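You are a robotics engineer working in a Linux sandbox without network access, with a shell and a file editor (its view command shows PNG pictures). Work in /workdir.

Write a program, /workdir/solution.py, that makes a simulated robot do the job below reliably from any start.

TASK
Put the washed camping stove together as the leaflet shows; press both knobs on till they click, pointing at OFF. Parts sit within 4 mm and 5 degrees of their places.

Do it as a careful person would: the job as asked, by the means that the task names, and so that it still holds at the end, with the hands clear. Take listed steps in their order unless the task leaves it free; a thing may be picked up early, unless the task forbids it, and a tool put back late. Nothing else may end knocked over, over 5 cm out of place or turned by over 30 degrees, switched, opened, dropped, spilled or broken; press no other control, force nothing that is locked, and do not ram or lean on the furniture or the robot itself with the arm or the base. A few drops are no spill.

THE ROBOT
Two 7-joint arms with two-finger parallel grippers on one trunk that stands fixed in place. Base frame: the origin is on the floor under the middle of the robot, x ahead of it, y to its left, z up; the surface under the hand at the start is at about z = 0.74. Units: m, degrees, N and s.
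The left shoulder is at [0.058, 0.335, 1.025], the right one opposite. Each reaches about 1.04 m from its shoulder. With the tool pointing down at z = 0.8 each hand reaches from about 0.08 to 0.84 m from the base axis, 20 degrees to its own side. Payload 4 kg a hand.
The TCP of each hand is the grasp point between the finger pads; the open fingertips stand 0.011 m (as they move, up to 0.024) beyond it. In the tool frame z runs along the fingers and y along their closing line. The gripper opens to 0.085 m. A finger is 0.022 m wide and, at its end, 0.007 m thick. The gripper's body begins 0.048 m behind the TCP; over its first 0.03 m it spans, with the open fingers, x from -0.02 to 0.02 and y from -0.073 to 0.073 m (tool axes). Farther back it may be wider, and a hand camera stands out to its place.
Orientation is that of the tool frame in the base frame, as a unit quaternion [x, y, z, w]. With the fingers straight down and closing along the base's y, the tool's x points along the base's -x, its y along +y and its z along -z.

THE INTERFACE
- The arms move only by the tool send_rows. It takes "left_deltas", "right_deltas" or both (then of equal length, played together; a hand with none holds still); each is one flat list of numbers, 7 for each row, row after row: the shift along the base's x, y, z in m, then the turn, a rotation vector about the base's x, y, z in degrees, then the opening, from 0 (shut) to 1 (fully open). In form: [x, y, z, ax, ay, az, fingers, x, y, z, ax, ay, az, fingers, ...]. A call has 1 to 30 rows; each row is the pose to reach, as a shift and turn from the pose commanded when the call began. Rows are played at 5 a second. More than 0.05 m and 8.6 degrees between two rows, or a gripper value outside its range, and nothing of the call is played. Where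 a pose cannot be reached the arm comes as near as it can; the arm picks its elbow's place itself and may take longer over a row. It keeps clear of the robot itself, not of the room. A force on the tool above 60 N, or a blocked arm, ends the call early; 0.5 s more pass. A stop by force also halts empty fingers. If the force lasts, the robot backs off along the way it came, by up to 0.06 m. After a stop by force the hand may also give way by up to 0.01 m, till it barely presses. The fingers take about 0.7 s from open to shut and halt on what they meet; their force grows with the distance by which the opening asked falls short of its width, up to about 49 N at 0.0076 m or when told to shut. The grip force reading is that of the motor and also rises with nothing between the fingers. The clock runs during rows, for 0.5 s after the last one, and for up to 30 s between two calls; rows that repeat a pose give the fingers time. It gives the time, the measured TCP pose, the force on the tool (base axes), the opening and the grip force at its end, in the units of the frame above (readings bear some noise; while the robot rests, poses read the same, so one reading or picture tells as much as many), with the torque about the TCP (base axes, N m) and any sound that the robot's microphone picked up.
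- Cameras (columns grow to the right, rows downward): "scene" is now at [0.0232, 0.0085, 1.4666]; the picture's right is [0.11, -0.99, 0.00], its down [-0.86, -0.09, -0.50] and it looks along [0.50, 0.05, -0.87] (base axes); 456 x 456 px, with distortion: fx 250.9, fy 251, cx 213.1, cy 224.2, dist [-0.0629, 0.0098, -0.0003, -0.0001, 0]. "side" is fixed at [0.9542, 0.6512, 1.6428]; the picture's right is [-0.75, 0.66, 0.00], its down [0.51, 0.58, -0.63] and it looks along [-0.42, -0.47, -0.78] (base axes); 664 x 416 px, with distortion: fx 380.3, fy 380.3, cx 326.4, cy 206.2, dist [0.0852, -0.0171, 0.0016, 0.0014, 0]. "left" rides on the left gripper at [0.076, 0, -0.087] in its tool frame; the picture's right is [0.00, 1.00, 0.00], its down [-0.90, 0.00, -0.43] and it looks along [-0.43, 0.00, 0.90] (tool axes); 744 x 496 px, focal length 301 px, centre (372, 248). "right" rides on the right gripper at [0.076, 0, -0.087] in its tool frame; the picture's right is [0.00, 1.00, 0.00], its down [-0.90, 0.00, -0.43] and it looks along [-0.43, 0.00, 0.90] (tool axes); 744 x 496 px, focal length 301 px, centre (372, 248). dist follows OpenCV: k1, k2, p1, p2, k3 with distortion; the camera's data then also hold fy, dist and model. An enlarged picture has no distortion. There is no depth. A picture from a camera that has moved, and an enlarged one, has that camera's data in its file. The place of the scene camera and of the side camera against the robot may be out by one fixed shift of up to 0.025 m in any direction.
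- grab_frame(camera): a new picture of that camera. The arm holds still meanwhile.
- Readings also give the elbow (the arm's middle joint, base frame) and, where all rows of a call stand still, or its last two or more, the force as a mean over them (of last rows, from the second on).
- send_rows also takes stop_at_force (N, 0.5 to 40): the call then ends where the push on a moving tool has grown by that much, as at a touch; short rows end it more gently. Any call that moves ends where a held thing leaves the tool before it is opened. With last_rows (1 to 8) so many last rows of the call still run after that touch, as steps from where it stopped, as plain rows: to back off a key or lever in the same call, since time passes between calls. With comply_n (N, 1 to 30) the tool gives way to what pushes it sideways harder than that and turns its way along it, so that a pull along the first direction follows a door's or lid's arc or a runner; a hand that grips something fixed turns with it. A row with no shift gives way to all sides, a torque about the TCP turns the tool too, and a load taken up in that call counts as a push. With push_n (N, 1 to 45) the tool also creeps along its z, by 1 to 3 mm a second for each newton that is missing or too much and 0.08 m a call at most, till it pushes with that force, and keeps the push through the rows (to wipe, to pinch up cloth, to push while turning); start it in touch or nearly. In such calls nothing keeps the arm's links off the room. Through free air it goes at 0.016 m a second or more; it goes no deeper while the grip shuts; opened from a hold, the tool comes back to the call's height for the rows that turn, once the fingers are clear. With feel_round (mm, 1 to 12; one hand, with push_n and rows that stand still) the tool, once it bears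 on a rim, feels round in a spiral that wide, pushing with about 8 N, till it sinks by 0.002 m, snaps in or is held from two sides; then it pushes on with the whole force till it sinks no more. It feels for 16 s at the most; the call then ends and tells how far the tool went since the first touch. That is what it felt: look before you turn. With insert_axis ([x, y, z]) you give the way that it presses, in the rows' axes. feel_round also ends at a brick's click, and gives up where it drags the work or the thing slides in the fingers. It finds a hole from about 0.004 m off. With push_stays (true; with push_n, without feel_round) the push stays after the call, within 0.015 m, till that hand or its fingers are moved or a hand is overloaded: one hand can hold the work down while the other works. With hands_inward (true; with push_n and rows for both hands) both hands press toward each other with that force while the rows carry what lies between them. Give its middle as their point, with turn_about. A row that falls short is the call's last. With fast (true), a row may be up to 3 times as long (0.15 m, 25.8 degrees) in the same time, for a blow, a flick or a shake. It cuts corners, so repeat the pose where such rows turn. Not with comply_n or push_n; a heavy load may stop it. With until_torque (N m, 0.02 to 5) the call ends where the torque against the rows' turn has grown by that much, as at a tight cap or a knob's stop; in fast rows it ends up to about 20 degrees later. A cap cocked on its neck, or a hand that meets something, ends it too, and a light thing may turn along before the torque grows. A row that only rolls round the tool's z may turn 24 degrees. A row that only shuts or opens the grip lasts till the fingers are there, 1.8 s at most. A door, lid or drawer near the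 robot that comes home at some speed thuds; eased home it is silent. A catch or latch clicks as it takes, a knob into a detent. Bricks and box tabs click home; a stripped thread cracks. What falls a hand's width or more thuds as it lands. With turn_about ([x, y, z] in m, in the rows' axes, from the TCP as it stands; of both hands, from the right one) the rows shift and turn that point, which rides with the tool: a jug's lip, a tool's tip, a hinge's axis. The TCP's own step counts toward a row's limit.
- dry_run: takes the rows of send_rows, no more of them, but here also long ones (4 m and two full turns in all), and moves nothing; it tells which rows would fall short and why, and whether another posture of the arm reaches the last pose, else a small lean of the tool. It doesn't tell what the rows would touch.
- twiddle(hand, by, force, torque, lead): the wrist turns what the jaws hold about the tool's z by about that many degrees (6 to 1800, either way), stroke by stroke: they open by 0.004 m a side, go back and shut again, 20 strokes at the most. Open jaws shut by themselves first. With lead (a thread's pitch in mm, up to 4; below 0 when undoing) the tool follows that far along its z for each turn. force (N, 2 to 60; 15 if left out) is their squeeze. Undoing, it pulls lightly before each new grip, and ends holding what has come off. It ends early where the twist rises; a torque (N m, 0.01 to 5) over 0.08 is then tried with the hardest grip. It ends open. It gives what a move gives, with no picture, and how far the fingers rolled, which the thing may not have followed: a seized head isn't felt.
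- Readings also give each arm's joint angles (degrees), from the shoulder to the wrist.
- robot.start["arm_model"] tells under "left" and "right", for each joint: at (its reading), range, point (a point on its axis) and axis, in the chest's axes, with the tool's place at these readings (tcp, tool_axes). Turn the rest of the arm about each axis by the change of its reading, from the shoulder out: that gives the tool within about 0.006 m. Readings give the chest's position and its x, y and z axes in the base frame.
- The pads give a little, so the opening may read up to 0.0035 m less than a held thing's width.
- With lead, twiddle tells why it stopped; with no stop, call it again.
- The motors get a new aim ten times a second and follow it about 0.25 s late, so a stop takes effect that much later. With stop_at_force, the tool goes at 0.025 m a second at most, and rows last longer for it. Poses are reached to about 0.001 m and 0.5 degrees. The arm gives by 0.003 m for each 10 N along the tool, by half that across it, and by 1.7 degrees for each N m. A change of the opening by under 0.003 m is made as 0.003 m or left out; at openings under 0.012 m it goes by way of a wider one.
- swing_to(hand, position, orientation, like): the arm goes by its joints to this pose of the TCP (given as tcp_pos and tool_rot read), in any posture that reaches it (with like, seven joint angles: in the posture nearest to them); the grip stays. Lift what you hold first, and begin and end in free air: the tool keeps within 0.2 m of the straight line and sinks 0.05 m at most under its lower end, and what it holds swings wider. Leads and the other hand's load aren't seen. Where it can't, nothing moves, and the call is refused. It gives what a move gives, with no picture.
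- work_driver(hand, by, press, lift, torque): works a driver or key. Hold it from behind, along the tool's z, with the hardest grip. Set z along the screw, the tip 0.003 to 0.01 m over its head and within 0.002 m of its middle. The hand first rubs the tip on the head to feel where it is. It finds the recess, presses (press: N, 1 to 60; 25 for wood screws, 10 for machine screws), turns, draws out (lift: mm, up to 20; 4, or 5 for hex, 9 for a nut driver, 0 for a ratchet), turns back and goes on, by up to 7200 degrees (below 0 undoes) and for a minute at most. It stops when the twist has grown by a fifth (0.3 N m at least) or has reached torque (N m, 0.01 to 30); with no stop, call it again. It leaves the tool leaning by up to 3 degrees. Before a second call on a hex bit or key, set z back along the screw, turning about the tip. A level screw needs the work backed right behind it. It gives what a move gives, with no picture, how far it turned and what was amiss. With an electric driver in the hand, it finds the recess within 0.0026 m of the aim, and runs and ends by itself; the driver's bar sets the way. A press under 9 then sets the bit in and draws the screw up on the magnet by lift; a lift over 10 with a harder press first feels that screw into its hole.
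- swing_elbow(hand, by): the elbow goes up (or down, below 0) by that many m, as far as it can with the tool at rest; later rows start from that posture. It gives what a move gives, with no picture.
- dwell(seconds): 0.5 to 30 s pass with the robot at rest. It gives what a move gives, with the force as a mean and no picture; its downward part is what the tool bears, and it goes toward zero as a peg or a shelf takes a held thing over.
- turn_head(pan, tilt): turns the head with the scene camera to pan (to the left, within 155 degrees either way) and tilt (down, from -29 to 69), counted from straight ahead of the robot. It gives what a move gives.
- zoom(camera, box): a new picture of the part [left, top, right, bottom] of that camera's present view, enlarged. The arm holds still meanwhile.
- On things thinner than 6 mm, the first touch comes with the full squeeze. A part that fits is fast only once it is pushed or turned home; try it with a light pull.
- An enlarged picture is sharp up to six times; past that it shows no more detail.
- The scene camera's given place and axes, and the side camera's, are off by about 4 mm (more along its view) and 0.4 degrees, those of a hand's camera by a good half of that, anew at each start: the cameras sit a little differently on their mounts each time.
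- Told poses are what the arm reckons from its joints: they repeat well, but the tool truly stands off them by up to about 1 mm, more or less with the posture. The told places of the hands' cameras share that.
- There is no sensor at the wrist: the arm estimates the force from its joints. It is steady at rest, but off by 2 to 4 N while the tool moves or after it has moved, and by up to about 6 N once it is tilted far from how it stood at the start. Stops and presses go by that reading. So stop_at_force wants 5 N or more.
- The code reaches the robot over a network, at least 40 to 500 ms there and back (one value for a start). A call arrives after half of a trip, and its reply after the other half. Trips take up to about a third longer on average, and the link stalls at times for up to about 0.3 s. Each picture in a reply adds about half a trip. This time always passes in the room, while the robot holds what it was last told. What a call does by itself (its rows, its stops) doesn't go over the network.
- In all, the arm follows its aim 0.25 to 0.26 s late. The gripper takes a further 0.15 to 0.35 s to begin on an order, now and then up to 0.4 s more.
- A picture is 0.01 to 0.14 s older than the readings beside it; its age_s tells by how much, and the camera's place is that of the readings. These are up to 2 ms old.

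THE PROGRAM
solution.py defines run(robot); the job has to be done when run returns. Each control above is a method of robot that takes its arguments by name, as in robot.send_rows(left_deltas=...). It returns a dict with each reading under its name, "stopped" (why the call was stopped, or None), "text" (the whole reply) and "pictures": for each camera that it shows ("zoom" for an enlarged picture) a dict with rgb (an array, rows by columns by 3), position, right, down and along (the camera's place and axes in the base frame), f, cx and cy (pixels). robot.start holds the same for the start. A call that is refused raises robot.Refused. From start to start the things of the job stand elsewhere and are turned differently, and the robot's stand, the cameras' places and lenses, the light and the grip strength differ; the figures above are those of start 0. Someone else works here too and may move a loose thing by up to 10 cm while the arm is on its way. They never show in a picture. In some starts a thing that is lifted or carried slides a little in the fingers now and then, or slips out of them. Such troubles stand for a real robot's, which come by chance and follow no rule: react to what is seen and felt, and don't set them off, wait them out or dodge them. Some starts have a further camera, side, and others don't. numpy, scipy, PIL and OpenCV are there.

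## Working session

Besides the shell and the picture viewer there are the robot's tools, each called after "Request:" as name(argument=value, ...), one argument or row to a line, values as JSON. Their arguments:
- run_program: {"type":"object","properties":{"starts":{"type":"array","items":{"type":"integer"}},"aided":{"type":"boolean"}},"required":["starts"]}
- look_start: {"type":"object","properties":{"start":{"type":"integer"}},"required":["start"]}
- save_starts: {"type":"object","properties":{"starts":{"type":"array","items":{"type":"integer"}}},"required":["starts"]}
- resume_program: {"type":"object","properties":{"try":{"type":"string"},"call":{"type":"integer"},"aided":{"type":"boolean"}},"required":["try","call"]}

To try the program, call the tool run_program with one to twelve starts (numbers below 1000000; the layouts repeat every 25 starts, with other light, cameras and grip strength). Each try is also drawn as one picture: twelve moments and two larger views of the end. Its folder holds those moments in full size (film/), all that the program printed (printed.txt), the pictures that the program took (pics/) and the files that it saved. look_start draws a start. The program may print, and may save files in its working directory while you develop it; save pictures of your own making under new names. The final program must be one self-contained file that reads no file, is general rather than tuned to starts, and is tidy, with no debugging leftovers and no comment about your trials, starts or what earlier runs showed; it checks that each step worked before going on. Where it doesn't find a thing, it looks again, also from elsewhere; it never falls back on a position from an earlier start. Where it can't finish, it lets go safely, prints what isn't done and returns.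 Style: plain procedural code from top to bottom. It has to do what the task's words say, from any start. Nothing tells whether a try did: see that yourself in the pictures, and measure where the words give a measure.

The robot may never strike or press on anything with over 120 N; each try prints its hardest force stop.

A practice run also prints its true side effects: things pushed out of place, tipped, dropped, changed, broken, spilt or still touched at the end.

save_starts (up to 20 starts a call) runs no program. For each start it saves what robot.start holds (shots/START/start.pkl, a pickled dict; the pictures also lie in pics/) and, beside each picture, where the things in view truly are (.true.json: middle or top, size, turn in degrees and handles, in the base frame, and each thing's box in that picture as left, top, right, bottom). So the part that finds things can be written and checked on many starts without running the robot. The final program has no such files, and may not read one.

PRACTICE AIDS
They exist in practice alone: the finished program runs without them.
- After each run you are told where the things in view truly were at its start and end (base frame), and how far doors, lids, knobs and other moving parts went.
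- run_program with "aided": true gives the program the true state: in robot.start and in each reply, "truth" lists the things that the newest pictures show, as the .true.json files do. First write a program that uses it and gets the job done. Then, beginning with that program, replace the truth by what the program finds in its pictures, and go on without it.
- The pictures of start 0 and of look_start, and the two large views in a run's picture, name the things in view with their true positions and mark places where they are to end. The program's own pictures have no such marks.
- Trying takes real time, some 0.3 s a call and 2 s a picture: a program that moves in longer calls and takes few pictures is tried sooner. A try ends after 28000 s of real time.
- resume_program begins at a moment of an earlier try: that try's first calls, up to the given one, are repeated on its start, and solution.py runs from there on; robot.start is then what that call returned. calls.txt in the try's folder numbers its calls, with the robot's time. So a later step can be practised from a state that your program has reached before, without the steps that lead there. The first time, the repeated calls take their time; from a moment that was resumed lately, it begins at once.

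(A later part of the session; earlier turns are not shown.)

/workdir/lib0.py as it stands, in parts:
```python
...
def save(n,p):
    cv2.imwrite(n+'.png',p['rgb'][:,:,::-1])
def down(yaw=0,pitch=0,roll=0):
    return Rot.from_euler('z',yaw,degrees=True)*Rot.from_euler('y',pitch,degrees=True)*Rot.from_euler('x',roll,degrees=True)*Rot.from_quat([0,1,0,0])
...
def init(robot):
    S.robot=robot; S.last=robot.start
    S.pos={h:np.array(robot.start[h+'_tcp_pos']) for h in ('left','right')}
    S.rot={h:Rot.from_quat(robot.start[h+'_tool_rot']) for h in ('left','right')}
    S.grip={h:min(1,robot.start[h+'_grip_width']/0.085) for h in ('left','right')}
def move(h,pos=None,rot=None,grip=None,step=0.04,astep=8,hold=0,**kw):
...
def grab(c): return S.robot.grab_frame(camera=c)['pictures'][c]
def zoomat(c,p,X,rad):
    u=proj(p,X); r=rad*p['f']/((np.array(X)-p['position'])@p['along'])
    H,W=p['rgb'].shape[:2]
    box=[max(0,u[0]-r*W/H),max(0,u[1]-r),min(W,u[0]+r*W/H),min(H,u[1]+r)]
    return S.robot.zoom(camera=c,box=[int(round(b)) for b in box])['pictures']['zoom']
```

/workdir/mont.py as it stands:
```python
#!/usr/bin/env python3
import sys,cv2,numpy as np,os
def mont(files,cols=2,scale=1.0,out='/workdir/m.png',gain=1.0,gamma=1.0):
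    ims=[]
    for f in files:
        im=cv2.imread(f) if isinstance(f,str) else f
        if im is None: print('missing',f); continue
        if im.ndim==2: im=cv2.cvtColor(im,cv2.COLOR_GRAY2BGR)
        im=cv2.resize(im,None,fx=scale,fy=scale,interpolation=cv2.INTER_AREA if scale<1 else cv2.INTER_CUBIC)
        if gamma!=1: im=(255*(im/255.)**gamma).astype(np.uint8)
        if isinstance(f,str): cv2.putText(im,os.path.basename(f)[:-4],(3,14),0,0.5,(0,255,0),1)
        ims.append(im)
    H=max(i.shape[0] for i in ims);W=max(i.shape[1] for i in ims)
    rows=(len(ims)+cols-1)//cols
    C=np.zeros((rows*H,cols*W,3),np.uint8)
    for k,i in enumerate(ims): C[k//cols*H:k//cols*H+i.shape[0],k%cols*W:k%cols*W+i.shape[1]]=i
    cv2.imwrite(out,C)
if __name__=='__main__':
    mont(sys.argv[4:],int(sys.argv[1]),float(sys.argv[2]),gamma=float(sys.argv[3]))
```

View /workdir/m1.png

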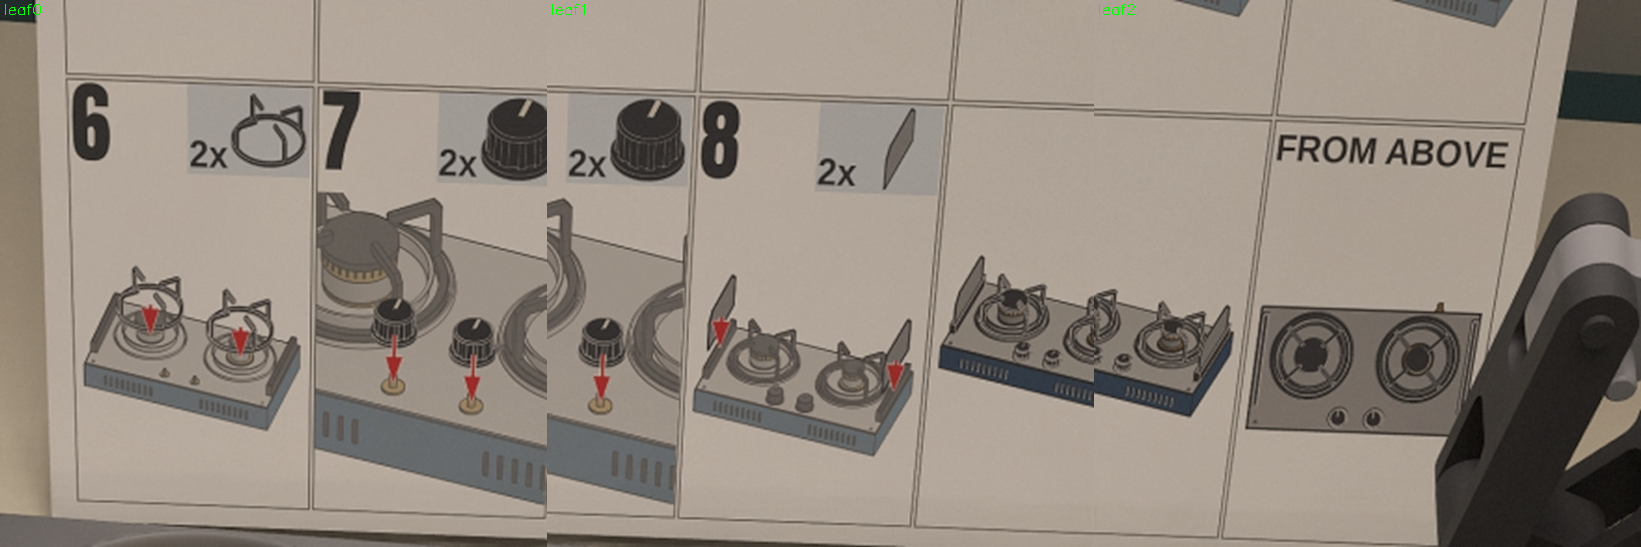

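View /workdir/m.png

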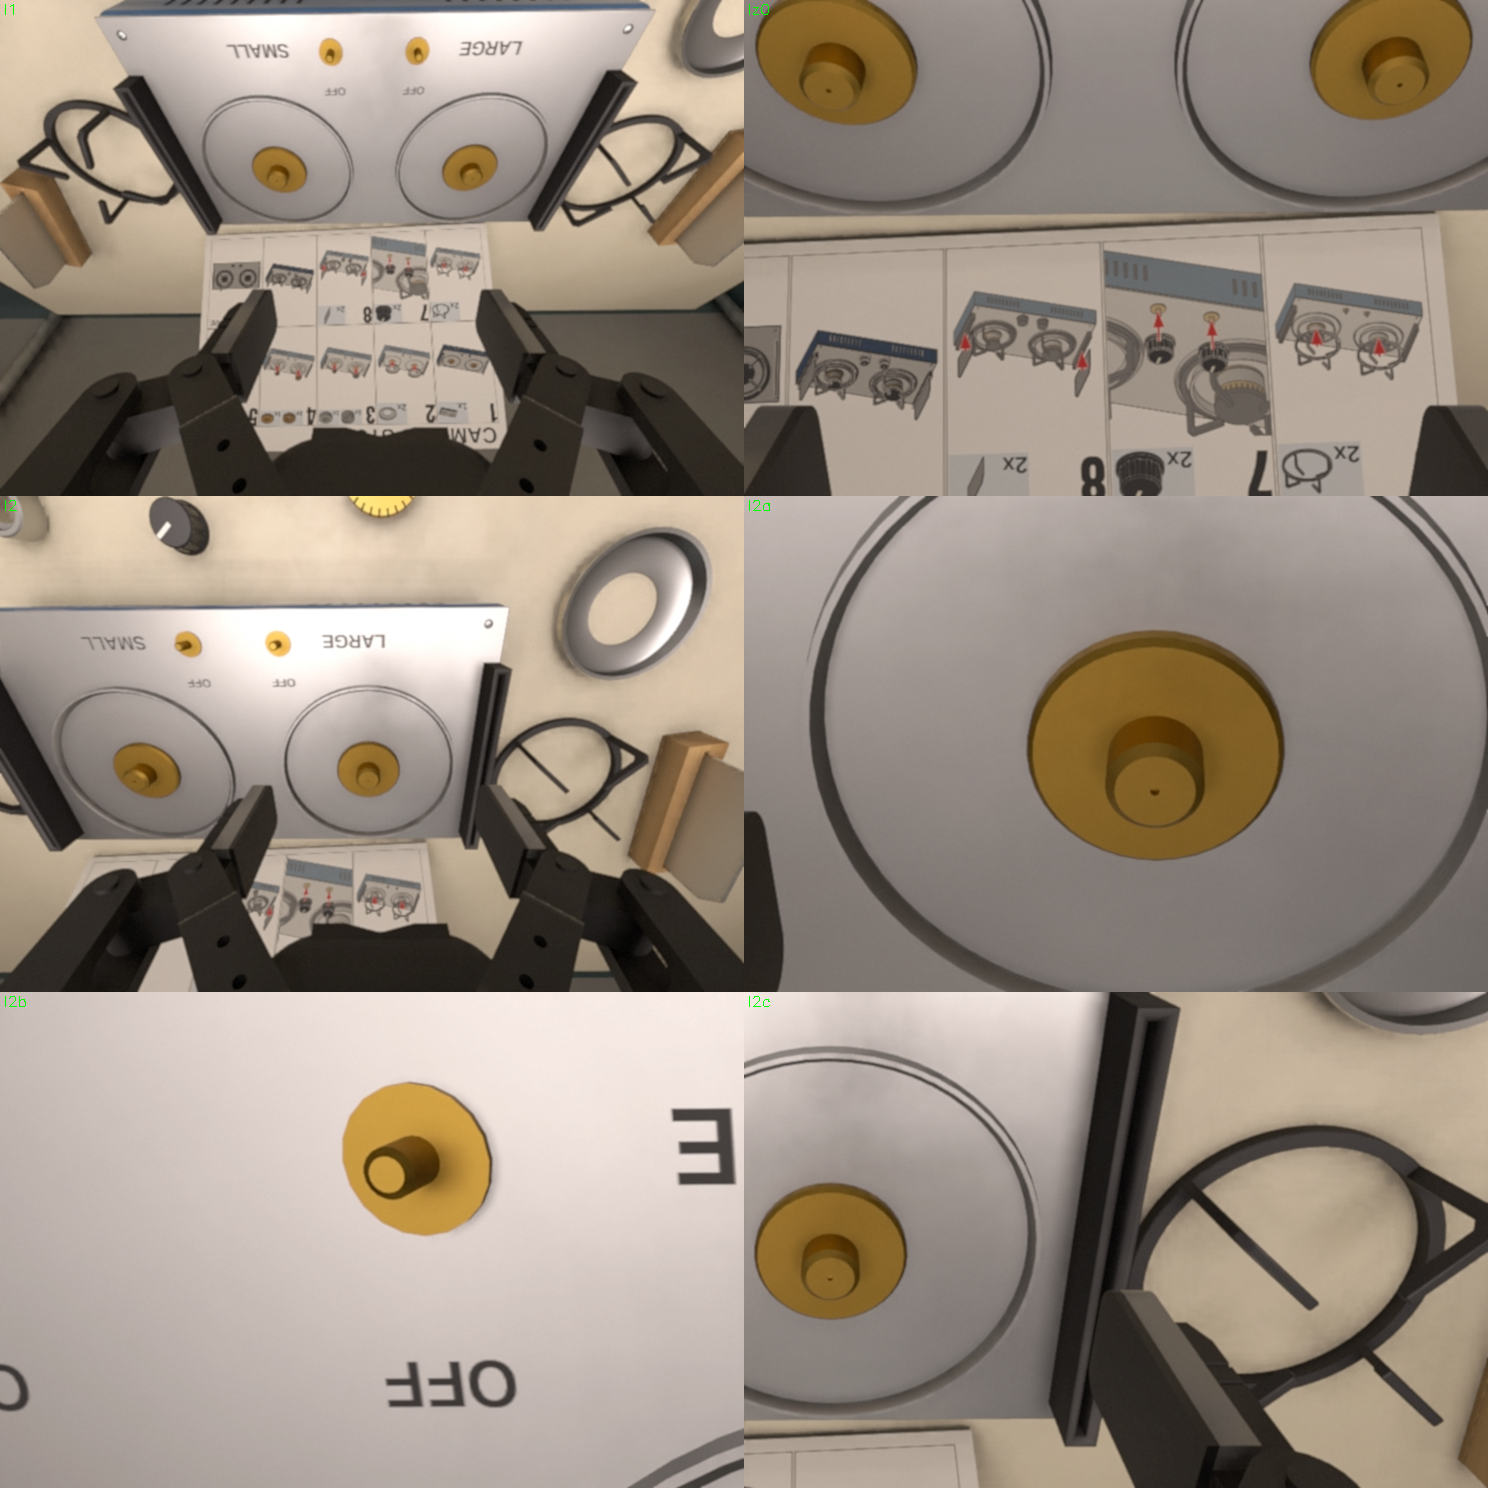

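```bash
cd /workdir; cat > truthlib.py <<'E'
import json,glob,numpy as np,pickle
def truth(i):
    out=[]
    for f in sorted(glob.glob(f'/workdir/shots/{i}/pics/*.true.json')):
        for t in json.load(open(f))['things']:
            if not any(o['name']==t['name'] and np.linalg.norm(np.array(o['centre'])-t['centre'])<0.01 for o in out): out.append(t)
    return out
E
python3 - <<'E'
from truthlib import *
import collections
D=collections.defaultdict(list)
for i in range(40):
    T=truth(i); st=pickle.load(open(f'shots/{i}/start.pkl','rb'))
    s=[t for t in T if t['name']=='camping stove'][0]
    l=[t for t in T if t['name']=='stove leaflet']
    print(i,s['centre'],s['yaw'],s['size'],s['foot_top_z'],[(x['centre'],x['size'],x['yaw']) for x in l],len(T),list(st['pictures']),st['head pan, tilt'],st['left_tcp_pos'],st['right_tcp_pos'],st['chest position'], st['pictures']['left']['f'],st['pictures']['left']['rgb'].shape,st['pictures']['scene']['f'])
    for t in T: D[t['name']+(' L' if t['centre'][1]>s['centre'][1] else ' R')].append(t['centre']+[t['yaw']]+t['size']+[t['tilt']])
for k in sorted(D):
    a=np.array(D[k]); print(k,len(a),a.min(0),a.max(0))
E
```

```text
0 [0.658, 0.05, 0.781] -90.0 [0.39, 0.225, 0.082] [0.74, 0.822] [] 16 ['scene', 'right', 'left', 'side'] [6.1, 60.0] [0.4926, 0.2301, 1.0256] [0.4304, -0.1623, 1.0721] [-0.0002, 0.0, 1.0247] 300.9 (496, 744, 3) 250.9
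1 [0.758, 0.1, 0.781] -90.0 [0.39, 0.225, 0.082] [0.74, 0.822] [] 16 ['scene', 'right', 'left', 'side'] [6.7, 39.3] [0.503, 0.3288, 1.0868] [0.5271, -0.1327, 1.0054] [-0.0001, -0.0001, 1.0248] 300.9 (496, 744, 3) 232.2
2 [0.657, 0.0, 0.781] -90.0 [0.39, 0.225, 0.082] [0.74, 0.822] [] 16 ['scene', 'right', 'left', 'side'] [-2.6, 54.4] [0.4917, 0.2297, 1.0588] [0.4361, -0.145, 1.111] [-0.0001, 0.0001, 1.0249] 300.9 (496, 744, 3) 217.4Traceback (most recent call last):
  File "<stdin>", line 6, in <module>
IndexError: list index out of range
```

```bash
cd /workdir; python3 - <<'E'
from truthlib import *
import collections
np.set_printoptions(suppress=True,linewidth=200)
D=collections.defaultdict(list)
for i in range(40):
    T=truth(i); st=pickle.load(open(f'shots/{i}/start.pkl','rb'))
    s=[t for t in T if t['name']=='camping stove']
    if not s: print(i,'nostove',[t['name'] for t in T]); continue
    s=s[0]
    l=[t for t in T if t['name']=='stove leaflet']
    print(i,s['centre'],s['yaw'],[(x['centre'],x['size'],x['yaw']) for x in l],len(T),len(st['pictures']),st['head pan, tilt'],st['pictures']['left']['f'],st['pictures']['scene']['rgb'].shape,st['pictures']['scene']['f'],st['pictures']['scene']['position'])
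    for t in T: D[t['name']+(' L' if t['centre'][1]>s['centre'][1] else ' R')].append(t['centre']+list(np.array(t['centre'][:2])-s['centre'][:2])+[t['yaw']]+t['size']+[t['tilt']])
for k in sorted(D):
    a=np.array(D[k]); print(k,len(a),a.min(0),a.max(0))
E
```

```text
0 [0.658, 0.05, 0.781] -90.0 [] 16 4 [6.1, 60.0] 300.9 (456, 456, 3) 250.9 [0.0232 0.0085 1.4666]
1 [0.758, 0.1, 0.781] -90.0 [] 16 4 [6.7, 39.3] 300.9 (456, 456, 3) 232.2 [0.049  0.0123 1.5004]
2 [0.657, 0.0, 0.781] -90.0 [] 16 4 [-2.6, 54.4] 300.9 (456, 456, 3) 217.4 [ 0.0319 -0.004   1.4748]
3 nostove ['drip ring', 'large burner body', 'large flame ring', 'large burner cap', 'pan support', 'wind shield', 'drip ring', 'small burner body', 'small flame ring', 'small burner cap', 'pan support', 'wind shield', 'stove knob', 'stove knob']
4 [0.657, 0.0, 0.781] -90.0 [] 16 4 [4.4, 45.1] 300.9 (456, 456, 3) 206.4 [0.0435 0.0076 1.4901]
5 [0.607, -0.05, 0.781] -90.0 [] 16 4 [-2.8, 52.0] 300.9 (456, 456, 3) 203.6 [ 0.0352 -0.0044  1.4787]
6 [0.657, 0.0, 0.781] -90.0 [] 16 4 [0.5, 47.6] 300.9 (456, 456, 3) 264.4 [0.0409 0.0009 1.4859]
7 [0.657, -0.1, 0.781] -90.0 [] 16 4 [-3.1, 48.1] 300.9 (456, 456, 3) 267.1 [ 0.0401 -0.0053  1.485 ]
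8 [0.708, 0.05, 0.781] -90.0 [] 16 4 [3.6, 48.9] 300.9 (456, 456, 3) 236.7 [0.0391 0.006  1.4837]
9 [0.657, -0.1, 0.781] -90.0 [] 16 4 [-1.3, 55.6] 300.9 (456, 456, 3) 271.6 [ 0.0303 -0.0019  1.473 ]
10 [0.707, -0.05, 0.781] -90.0 [] 16 4 [-2.3, 52.3] 300.9 (456, 456, 3) 205.7 [ 0.0348 -0.0037  1.4782]
11 [0.707, 0.0, 0.781] -90.0 [] 15 4 [1.3, 50.4] 300.9 (456, 456, 3) 275.3 [0.0373 0.0021 1.4812]
12 [0.658, 0.05, 0.781] -90.0 [] 16 4 [6.3, 53.4] 300.9 (456, 456, 3) 239.6 [0.0328 0.0099 1.4763]
13 [0.708, 0.1, 0.781] -90.0 [] 16 4 [10.4, 49.7] 300.9 (456, 456, 3) 255.2 [0.0367 0.0171 1.4823]
14 [0.707, -0.1, 0.781] -90.0 [] 16 4 [-8.8, 48.3] 300.9 (456, 456, 3) 251.0 [ 0.0389 -0.0147  1.4847]
15 [0.708, 0.1, 0.781] -90.0 [] 16 4 [7.6, 53.8] 300.9 (456, 456, 3) 230.9 [0.0321 0.0119 1.4758]
16 [0.658, 0.05, 0.781] -90.0 [] 16 4 [2.3, 54.0] 300.9 (456, 456, 3) 269.5 [0.0326 0.0035 1.4756]
17 [0.708, 0.05, 0.781] -90.0 [] 16 4 [5.2, 47.0] 300.9 (456, 456, 3) 257.3 [0.0411 0.0088 1.4868]
18 [0.708, 0.05, 0.781] -90.0 [] 16 4 [4.5, 52.1] 300.9 (456, 456, 3) 222.6 [0.0349 0.0071 1.4784]
19 [0.757, 0.05, 0.781] -90.0 [] 16 4 [5.0, 45.9] 300.9 (456, 456, 3) 230.5 [0.0425 0.0087 1.4887]
20 [0.707, 0.0, 0.781] -90.0 [] 16 4 [0.7, 54.4] 300.9 (456, 456, 3) 274.1 [0.032  0.0011 1.4747]
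21 [0.657, -0.05, 0.781] -90.0 [] 16 4 [-3.6, 47.9] 300.9 (456, 456, 3) 269.6 [ 0.0403 -0.006   1.4852]
22 [0.657, -0.05, 0.781] -90.0 [] 15 4 [-6.5, 52.6] 300.9 (456, 456, 3) 222.1 [ 0.0339 -0.0102  1.4777]
23 [0.657, -0.05, 0.781] -90.0 [] 15 4 [-0.3, 45.2] 300.9 (456, 456, 3) 273.6 [ 0.0437 -0.0005  1.4899]
24 [0.657, 0.0, 0.781] -90.0 [] 16 4 [-0.3, 53.1] 300.9 (456, 456, 3) 223.1 [ 0.0338 -0.0004  1.4769]
25 [0.658, 0.05, 0.781] -90.0 [] 15 4 [5.4, 49.4] 300.9 (456, 456, 3) 272.9 [0.0382 0.0089 1.4828]
26 nostove ['drip ring', 'large burner body', 'large flame ring', 'large burner cap', 'pan support', 'wind shield', 'drip ring', 'small burner body', 'small flame ring', 'small burner cap', 'pan support', 'wind shield', 'stove knob', 'stove knob', 'shield stand']
27 nostove ['drip ring', 'large burner body', 'large flame ring', 'large burner cap', 'pan support', 'wind shield', 'drip ring', 'small burner body', 'small flame ring', 'small burner cap', 'pan support', 'wind shield', 'stove knob', 'stove knob', 'shield stand']
28 [0.707, -0.1, 0.781] -90.0 [] 15 4 [-7.4, 44.3] 300.9 (456, 456, 3) 222.1 [ 0.0438 -0.013   1.4915]
29 [0.657, 0.0, 0.781] -90.0 [] 16 4 [5.0, 50.6] 300.9 (456, 456, 3) 216.8 [0.0367 0.008  1.4808]
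30 [0.607, -0.05, 0.781] -90.0 [] 15 4 [-2.8, 47.4] 300.9 (456, 456, 3) 216.2 [ 0.041  -0.0047  1.4861]
31 [0.657, 0.0, 0.781] -90.0 [] 16 4 [-1.0, 43.7] 300.9 (456, 456, 3) 228.8 [ 0.0452 -0.0019  1.4925]
32 [0.657, -0.1, 0.781] -90.0 [] 16 4 [-3.9, 54.4] 300.9 (456, 456, 3) 240.2 [ 0.0318 -0.006   1.4748]
33 nostove ['drip ring', 'large burner body', 'large flame ring', 'large burner cap', 'pan support', 'wind shield', 'drip ring', 'small burner body', 'small flame ring', 'small burner cap', 'pan support', 'wind shield', 'stove knob', 'stove knob', 'shield stand']
34 [0.657, -0.1, 0.781] -90.0 [] 16 4 [-2.4, 60.2] 300.9 (456, 456, 3) 247.8 [ 0.0234 -0.0033  1.4664]
35 [0.707, -0.05, 0.781] -90.0 [] 16 4 [-2.2, 47.9] 300.9 (456, 456, 3) 231.3 [ 0.0405 -0.0036  1.4854]
36 [0.707, 0.0, 0.781] -90.0 [] 16 4 [0.5, 48.8] 300.9 (456, 456, 3) 262.7 [0.0394 0.0008 1.4837]
37 [0.658, 0.05, 0.781] -90.0 [] 16 4 [8.2, 47.6] 300.9 (456, 456, 3) 252.7 [0.0399 0.0138 1.4859]
38 [0.707, 0.1, 0.781] -90.0 [] 16 4 [10.7, 51.2] 300.9 (456, 456, 3) 237.0 [0.0347 0.0171 1.4798]
39 [0.707, -0.1, 0.781] -90.0 [] 16 4 [-8.4, 45.5] 300.9 (456, 456, 3) 263.6 [ 0.0423 -0.0145  1.4895]
camping stove R 36 [  0.607  -0.1     0.781   0.      0.    -90.      0.39    0.225   0.082   0.   ] [  0.758   0.1     0.781   0.      0.    -90.      0.39    0.225   0.082   0.   ]
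drip ring L 36 [   0.419    0.175    0.747   -0.21     0.275 -169.       0.112    0.112    0.014    0.   ] [  0.725   0.494   0.747   0.017   0.443 180.      0.112   0.112   0.014   0.   ]
drip ring R 36 [   0.452   -0.437    0.747   -0.203   -0.388 -171.       0.112    0.112    0.014    0.   ] [  0.625  -0.192   0.747  -0.086  -0.281 136.      0.112   0.112   0.014   0.   ]
large burner body L 35 [   0.403    0.075    0.75    -0.261    0.169 -178.       0.056    0.056    0.02     0.   ] [  0.57    0.455   0.75   -0.123   0.505 148.      0.056   0.056   0.02    0.   ]
large burner body R 1 [   0.485   -0.112    0.75    -0.172   -0.112 -101.       0.056    0.056    0.02     0.   ] [   0.485   -0.112    0.75    -0.172   -0.112 -101.       0.056    0.056    0.02     0.   ]
large burner cap L 36 [   0.461    0.332    0.747   -0.219    0.428 -180.       0.06     0.06     0.015    0.   ] [  0.806   0.628   0.747   0.148   0.576 151.      0.06    0.06    0.015   0.   ]
large flame ring L 31 [   0.41    -0.007    0.748   -0.247    0.079 -151.       0.058    0.058    0.016    0.   ] [  0.585   0.253   0.748  -0.161   0.168 142.      0.058   0.058   0.016   0.   ]
large flame ring R 5 [ 0.411 -0.27   0.748 -0.246 -0.17  22.     0.058  0.058  0.016  0.   ] [  0.518  -0.115   0.748  -0.163  -0.163 176.      0.058   0.058   0.016   0.   ]
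pan support L 36 [   0.659    0.197    0.768   -0.027    0.286 -180.       0.136    0.136    0.056    0.   ] [  0.963   0.411   0.768   0.255   0.32  177.      0.136   0.136   0.056   0.   ]
pan support R 36 [  0.645  -0.414   0.768   0.024  -0.32  -93.      0.136   0.136   0.056   0.   ] [  0.923  -0.2     0.768   0.216  -0.291 168.      0.136   0.136   0.056   0.   ]
shield stand L 21 [   0.623    0.325    0.755   -0.078    0.419 -117.       0.036    0.168    0.03     0.   ] [  0.75    0.544   0.755   0.092   0.469 -67.      0.036   0.168   0.03    0.   ]
shield stand R 9 [   0.582   -0.546    0.755   -0.04    -0.451 -111.       0.036    0.168    0.03     0.   ] [  0.754  -0.334   0.755   0.097  -0.379 -77.      0.036   0.168   0.03    0.   ]
small burner body R 36 [   0.423   -0.596    0.75    -0.243   -0.546 -174.       0.04     0.04     0.02     0.   ] [  0.625   0.039   0.75   -0.061  -0.011 178.      0.04    0.04    0.02    0.   ]
small burner cap R 36 [   0.411   -0.621    0.747   -0.246   -0.571 -180.       0.044    0.044    0.015    0.   ] [  0.847  -0.094   0.747   0.139  -0.194 176.      0.044   0.044   0.015   0.   ]
small flame ring L 1 [  0.417   0.015   0.748  -0.24    0.015 122.      0.042   0.042   0.016   0.   ] [  0.417   0.015   0.748  -0.24    0.015 122.      0.042   0.042   0.016   0.   ]
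small flame ring R 35 [   0.4     -0.397    0.748   -0.246   -0.297 -128.       0.042    0.042    0.016    0.   ] [  0.591   0.038   0.748  -0.157  -0.028 120.      0.042   0.042   0.016   0.   ]
stove knob L 38 [   0.396   -0.089    0.75    -0.236    0.003 -174.       0.032    0.032    0.021    0.   ] [  0.607   0.19    0.75   -0.151   0.14  173.      0.032   0.032   0.021   0.   ]
stove knob R 34 [   0.413   -0.184    0.75    -0.244   -0.195 -155.       0.032    0.032    0.021    0.   ] [  0.59    0.076   0.75   -0.155  -0.024 174.      0.032   0.032   0.021   0.   ]
wind shield L 36 [   0.62     0.325    0.786   -0.11     0.393 -117.       0.003    0.15     0.085    0.   ] [  0.822   0.544   0.786   0.115   0.47  -66.      0.003   0.15    0.085   0.   ]
wind shield R 36 [   0.575   -0.565    0.786   -0.083   -0.465 -112.       0.003    0.15     0.085    0.   ] [  0.811  -0.334   0.786   0.134  -0.379 -70.      0.003   0.15    0.085   0.   ]
```

```bash
cd /workdir; python3 - <<'E'
from truthlib import *
import cv2
ims=[]
col={'drip ring':(150,150,150),'large burner body':(255,100,100),'small burner body':(255,100,100),'large flame ring':(0,200,255),'small flame ring':(0,200,255),'large burner cap':(0,0,0),'small burner cap':(0,0,0),'pan support':(0,0,255),'stove knob':(0,150,0)}
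for i in list(range(25))+[25,26,27,28,29]:
    T=truth(i)
    im=np.full((200,360,3),255,np.uint8)
    P=lambda x,y:(int(180-y*260),int(200-(x-0.3)*260))
    for t in T:
        c=t['centre']
        if t['name'] in col: cv2.circle(im,P(*c[:2]),int(t['size'][0]*130),col[t['name']],2)
        else:
            a=np.radians(t['yaw']);R=np.array([[np.cos(a),-np.sin(a)],[np.sin(a),np.cos(a)]])
            pts=[P(*(c[:2]+R@(np.array(t['size'][:2])/2*s))) for s in ([1,1],[1,-1],[-1,-1],[-1,1])]
            cv2.polylines(im,[np.array(pts)],True,(100,50,0),1)
    cv2.putText(im,str(i),(2,14),0,.5,(0,0,0));cv2.rectangle(im,(0,0),(359,199),(0,0,0))
    ims.append(im)
from mont import mont
mont(ims,5)
E
```

```text
(no output)
```

View /workdir/m.png

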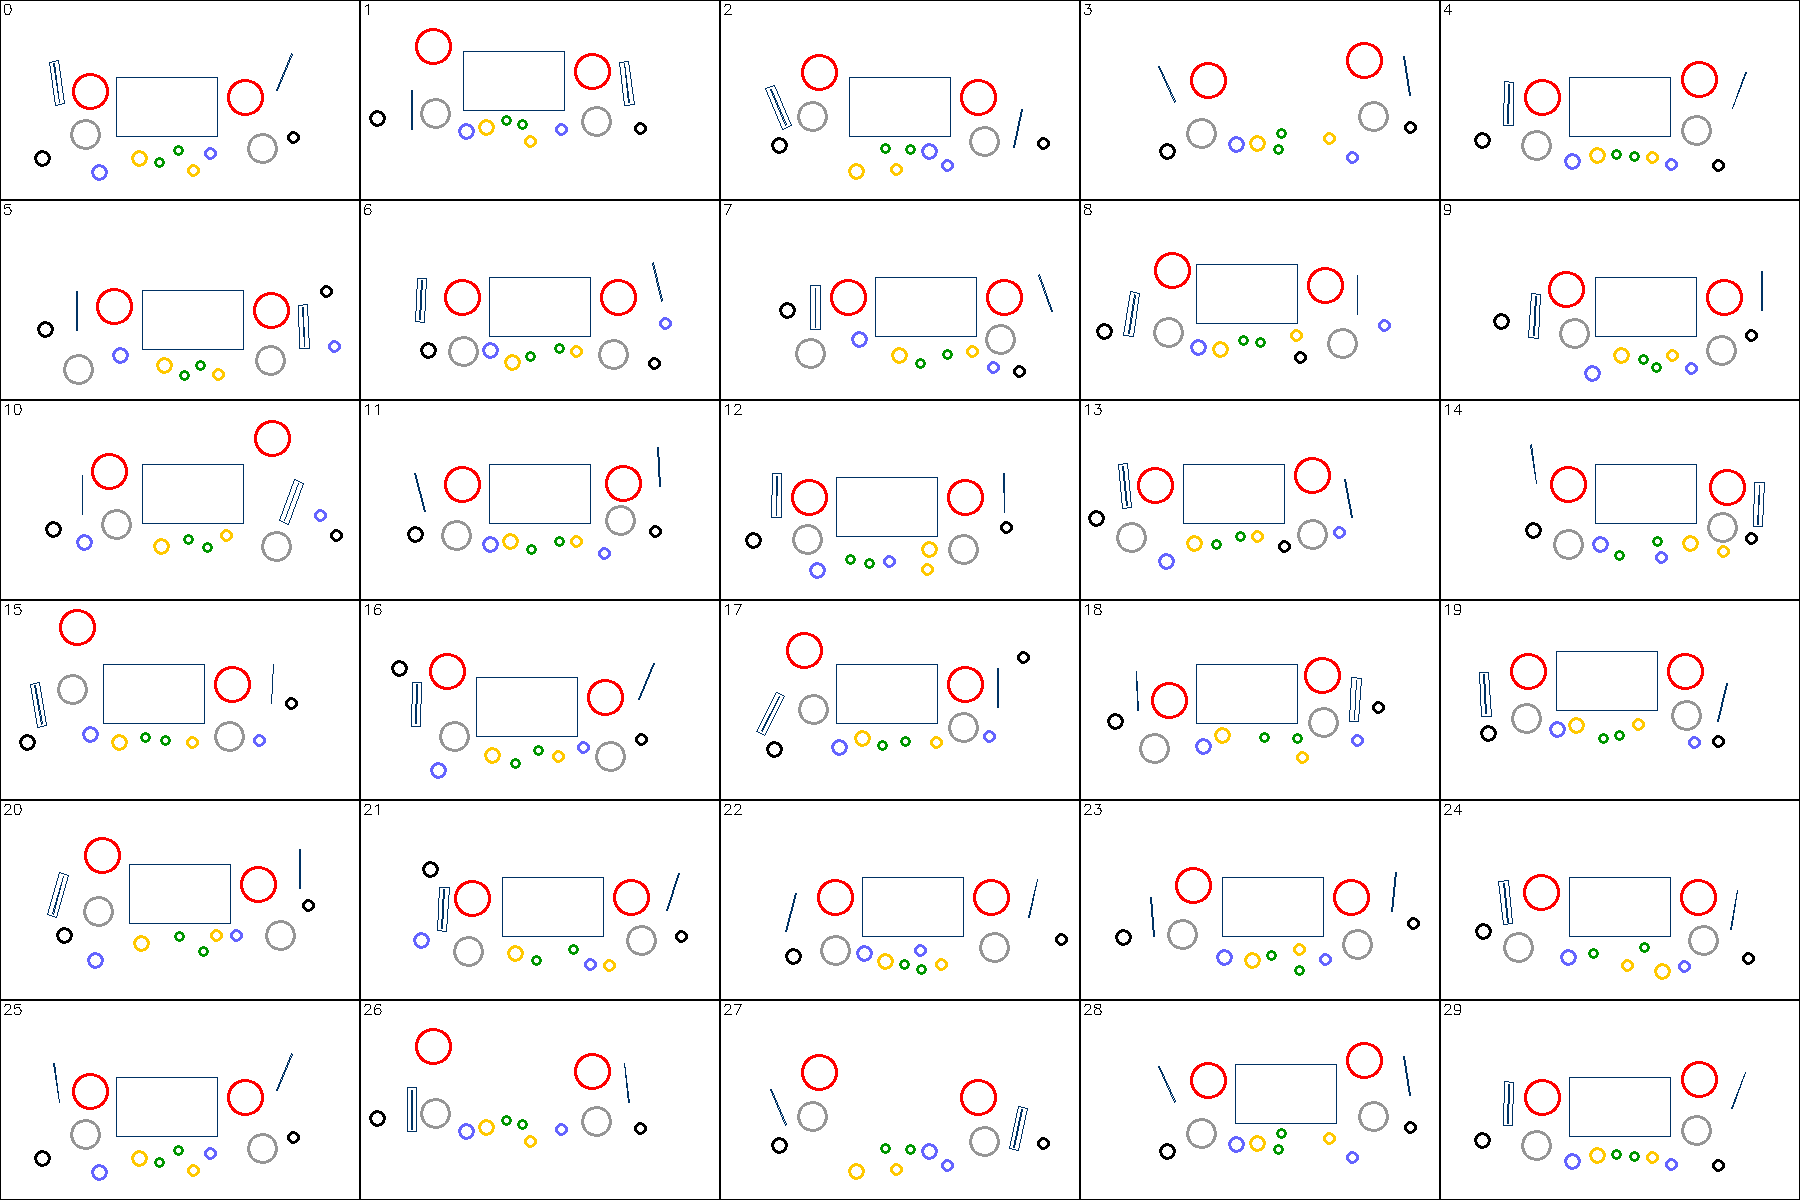

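```bash
cd /workdir; cat >> truthlib.py <<'E'
import cv2
def projd(p,X):
    X=np.asarray(X,float)-p['position']
    z=X@np.array(p['along']); a=X@np.array(p['right'])/z; b=X@np.array(p['down'])/z
    if 'dist' in p:
        k1,k2,p1,p2,k3=p['dist']; r2=a*a+b*b; s=1+k1*r2+k2*r2*r2+k3*r2**3
        a,b=a*s+2*p1*a*b+p2*(r2+2*a*a), b*s+p1*(r2+2*b*b)+2*p2*a*b
    return np.stack([p['cx']+p['f']*a,p['cy']+p.get('fy',p['f'])*b],-1)
def ortho(p,c,z,hx,hy,res):
    xs=c[0]+np.arange(hx,-hx,-res); ys=c[1]+np.arange(hy,-hy,-res)
    X,Y=np.meshgrid(xs,ys,indexing='ij')
    u=projd(p,np.stack([X,Y,np.full_like(X,z)],-1)).astype(np.float32)
    return cv2.remap(p['rgb'],u[...,0]-0.5,u[...,1]-0.5,cv2.INTER_CUBIC)
def loadpic(f):
    p={k:(np.array(v) if isinstance(v,list) else v) for k,v in json.load(open(f[:-4]+'.json')).items()}
    p['rgb']=cv2.imread(f)[:,:,::-1].copy(); return p
def stove(i):
    for j in (i%25,i%25+25):
        try: s=[t for t in truth(j) if t['name']=='camping stove']
        except Exception: continue
        if s: return s[0]['centre']
E
python3 - <<'E'
from truthlib import *
from mont import mont
ims=[]
for i in range(25):
    st=pickle.load(open(f'shots/{i}/start.pkl','rb')); c=stove(i)
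    h=min(('left','right'),key=lambda h:abs(st[h+'_tcp_pos'][1]-c[1]))
    ims.append(ortho(st['pictures'][h],c,0.80,0.12,0.2,0.0011)[:,:,::-1].copy())
mont(ims,5)
ims=[]
for i in range(25):
    st=pickle.load(open(f'shots/{i}/start.pkl','rb')); c=stove(i)
    p=st['pictures']['scene']; u=projd(p,[c[0]+0.258,c[1]-0.02,0.873]).astype(int)
    ims.append(cv2.resize(p['rgb'][u[1]-50:u[1]+45,u[0]-75:u[0]+75,::-1],None,fx=2.4,fy=2.4,interpolation=cv2.INTER_CUBIC))
mont(ims,5,out='m1.png')
E
```

```text
(no output)
```

View /workdir/m.png

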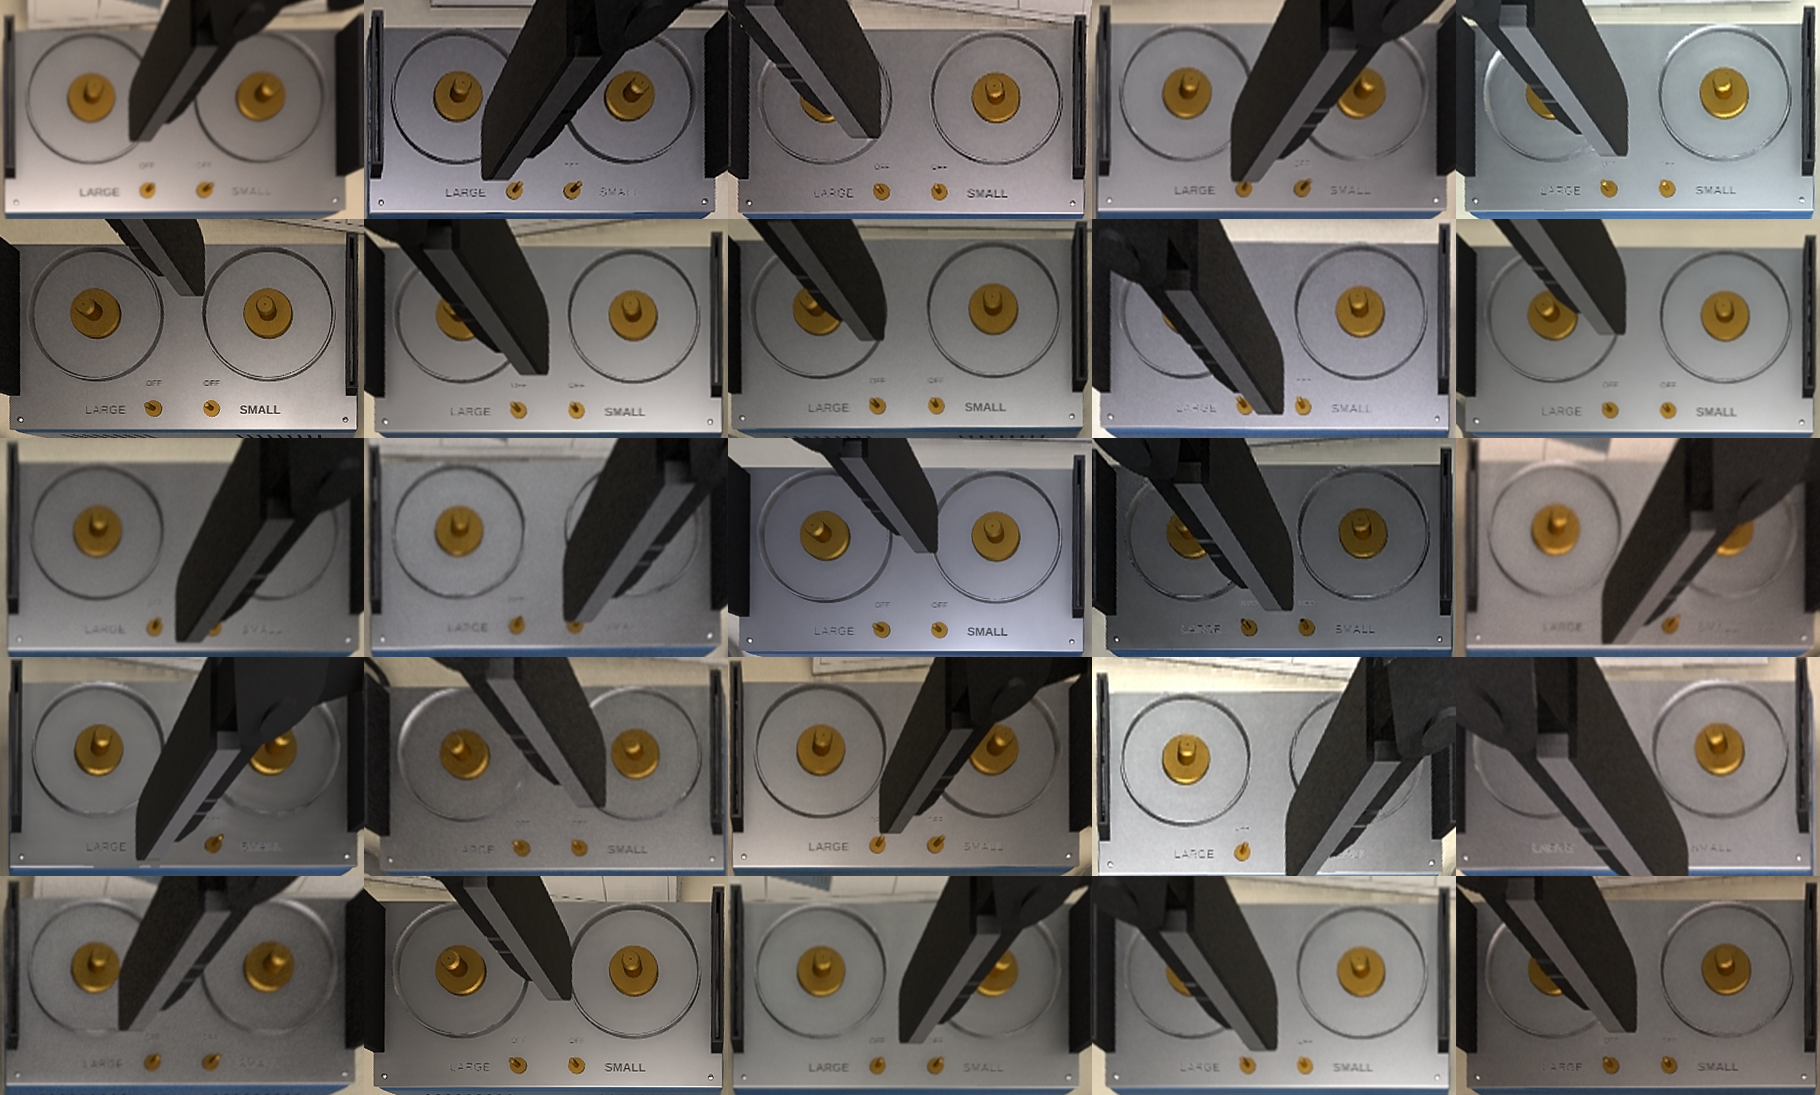

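View /workdir/m1.png

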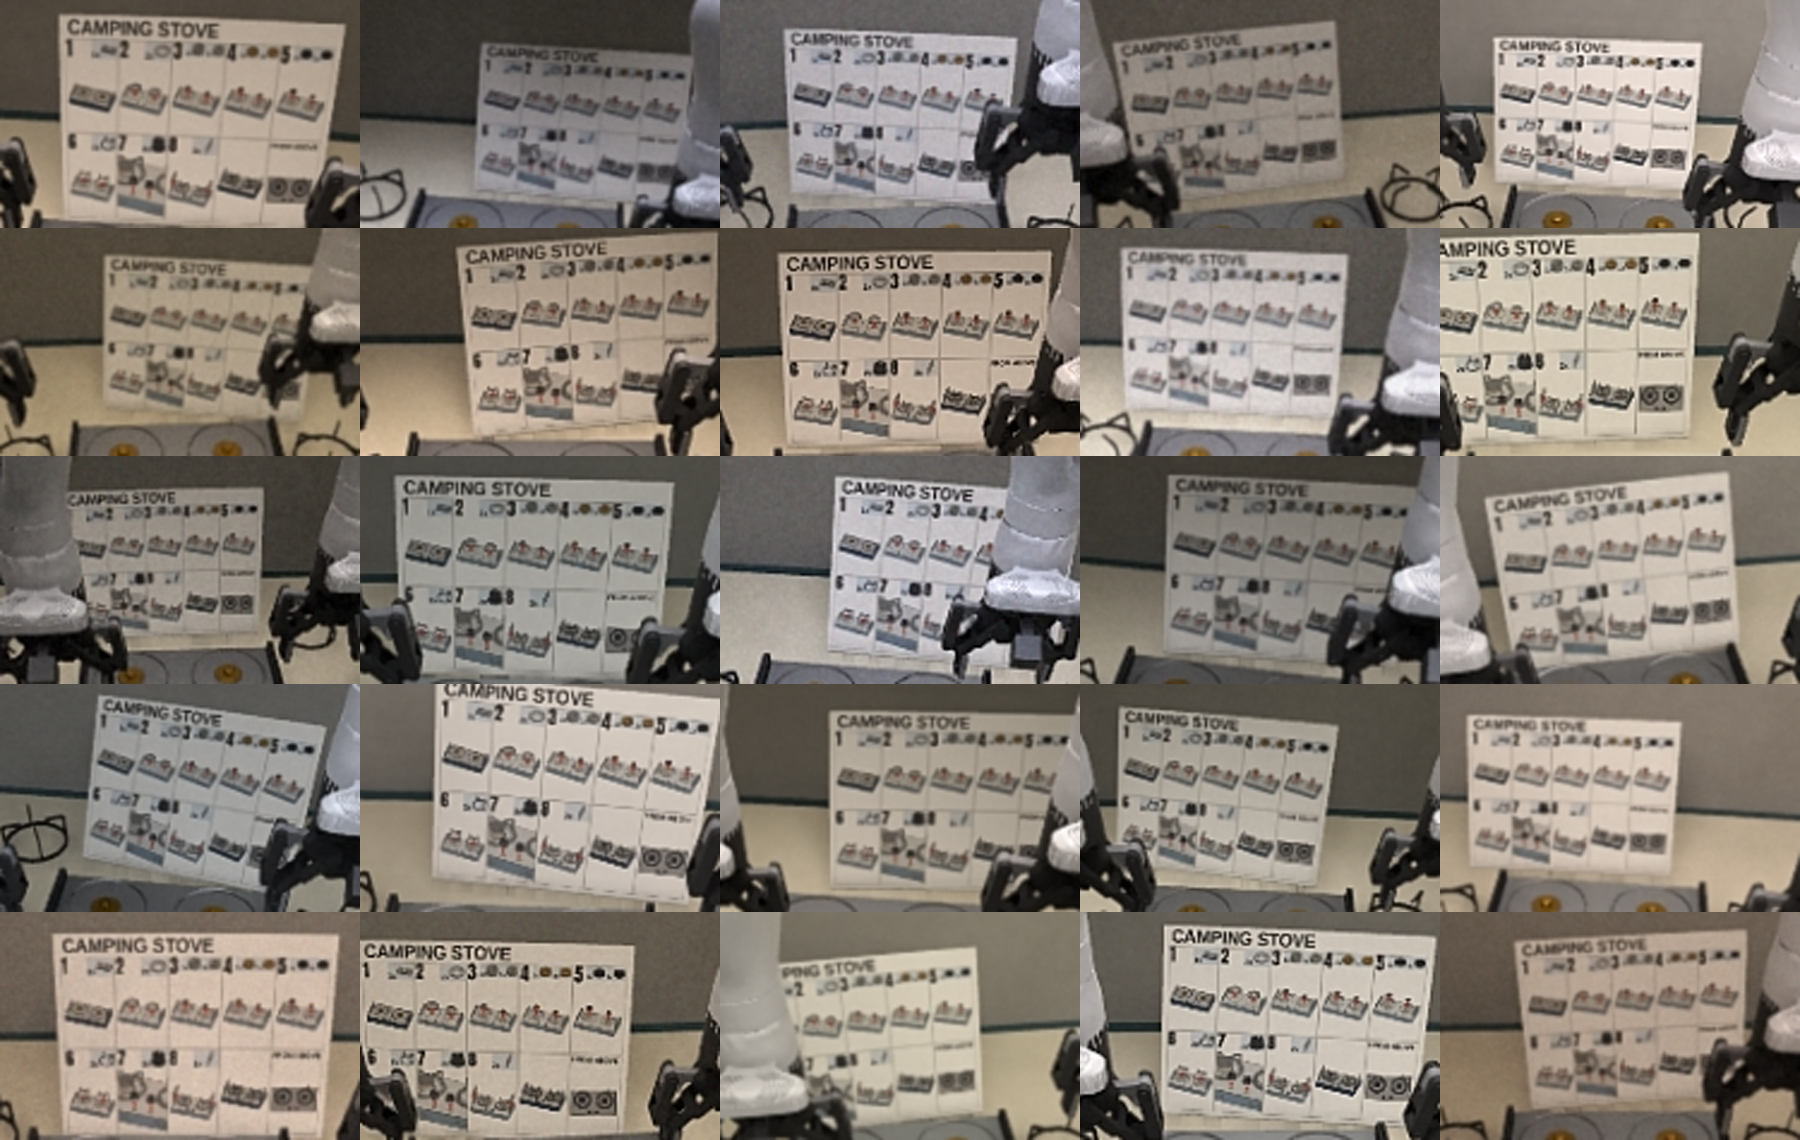

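```bash
cd /workdir; cat >> lib0.py <<'E'
CAM=np.array([0.076,0,-0.087]); ALONG=np.array([-0.43,0,0.903])
def aim(h,X,dist,rot,up=0):
    a=Rot.from_euler('y',up,degrees=True).apply(ALONG)
    return move(h,np.array(X)-rot.apply(CAM+dist*a),rot)
def psave(n,p):
    save(n,p); import json
    json.dump({k:(v.tolist() if hasattr(v,'tolist') else v) for k,v in p.items() if k!='rgb'},open(n+'.json','w'))
E
cat lib0.py > solution.py; cat >> solution.py <<'E'
def run(robot):
    init(robot)
    move('right',[0.40,-0.35,1.05])
    L=[('drip',[0.552,0.363,0.747],0.07),('bodyL',[0.404,0.31,0.75],0.036),('flameL',[0.458,0.156,0.748],0.036),('capL',[0.461,0.53,0.747],0.036),('pan',[0.717,0.344,0.768],0.09),('shield',[0.75,0.474,0.786],0.11),('knob',[0.444,0.078,0.75],0.025),('jet',[0.68,0.144,0.8],0.08),('spindle',[0.578,0.082,0.8],0.025),('slot',[0.68,0.235,0.82],0.1)]
    R=[('bodyS',[0.479,-0.119,0.75],0.036),('flameS',[0.412,-0.05,0.748],0.036),('capS',[0.539,-0.437,0.747],0.036)]
    for h,LL in (('left',L),('right',R)):
      for n,X,rad in LL:
        for tag,rot,d in (('top',down(0,10),0.27),('obl',down(0,-35),0.36)):
            r=aim(h,X,d,rot,up=15.5 if tag=='top' else 12)
            p=grab(h)
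            psave(n+'_'+tag,zoomat(h,p,X,rad))
            print(n,tag,r[h+'_tcp_pos'],r['stopped'])
      move(h,[0.4,0.35 if h=='left' else -0.35,1.05],down())
E
```

```text
(no output)
```

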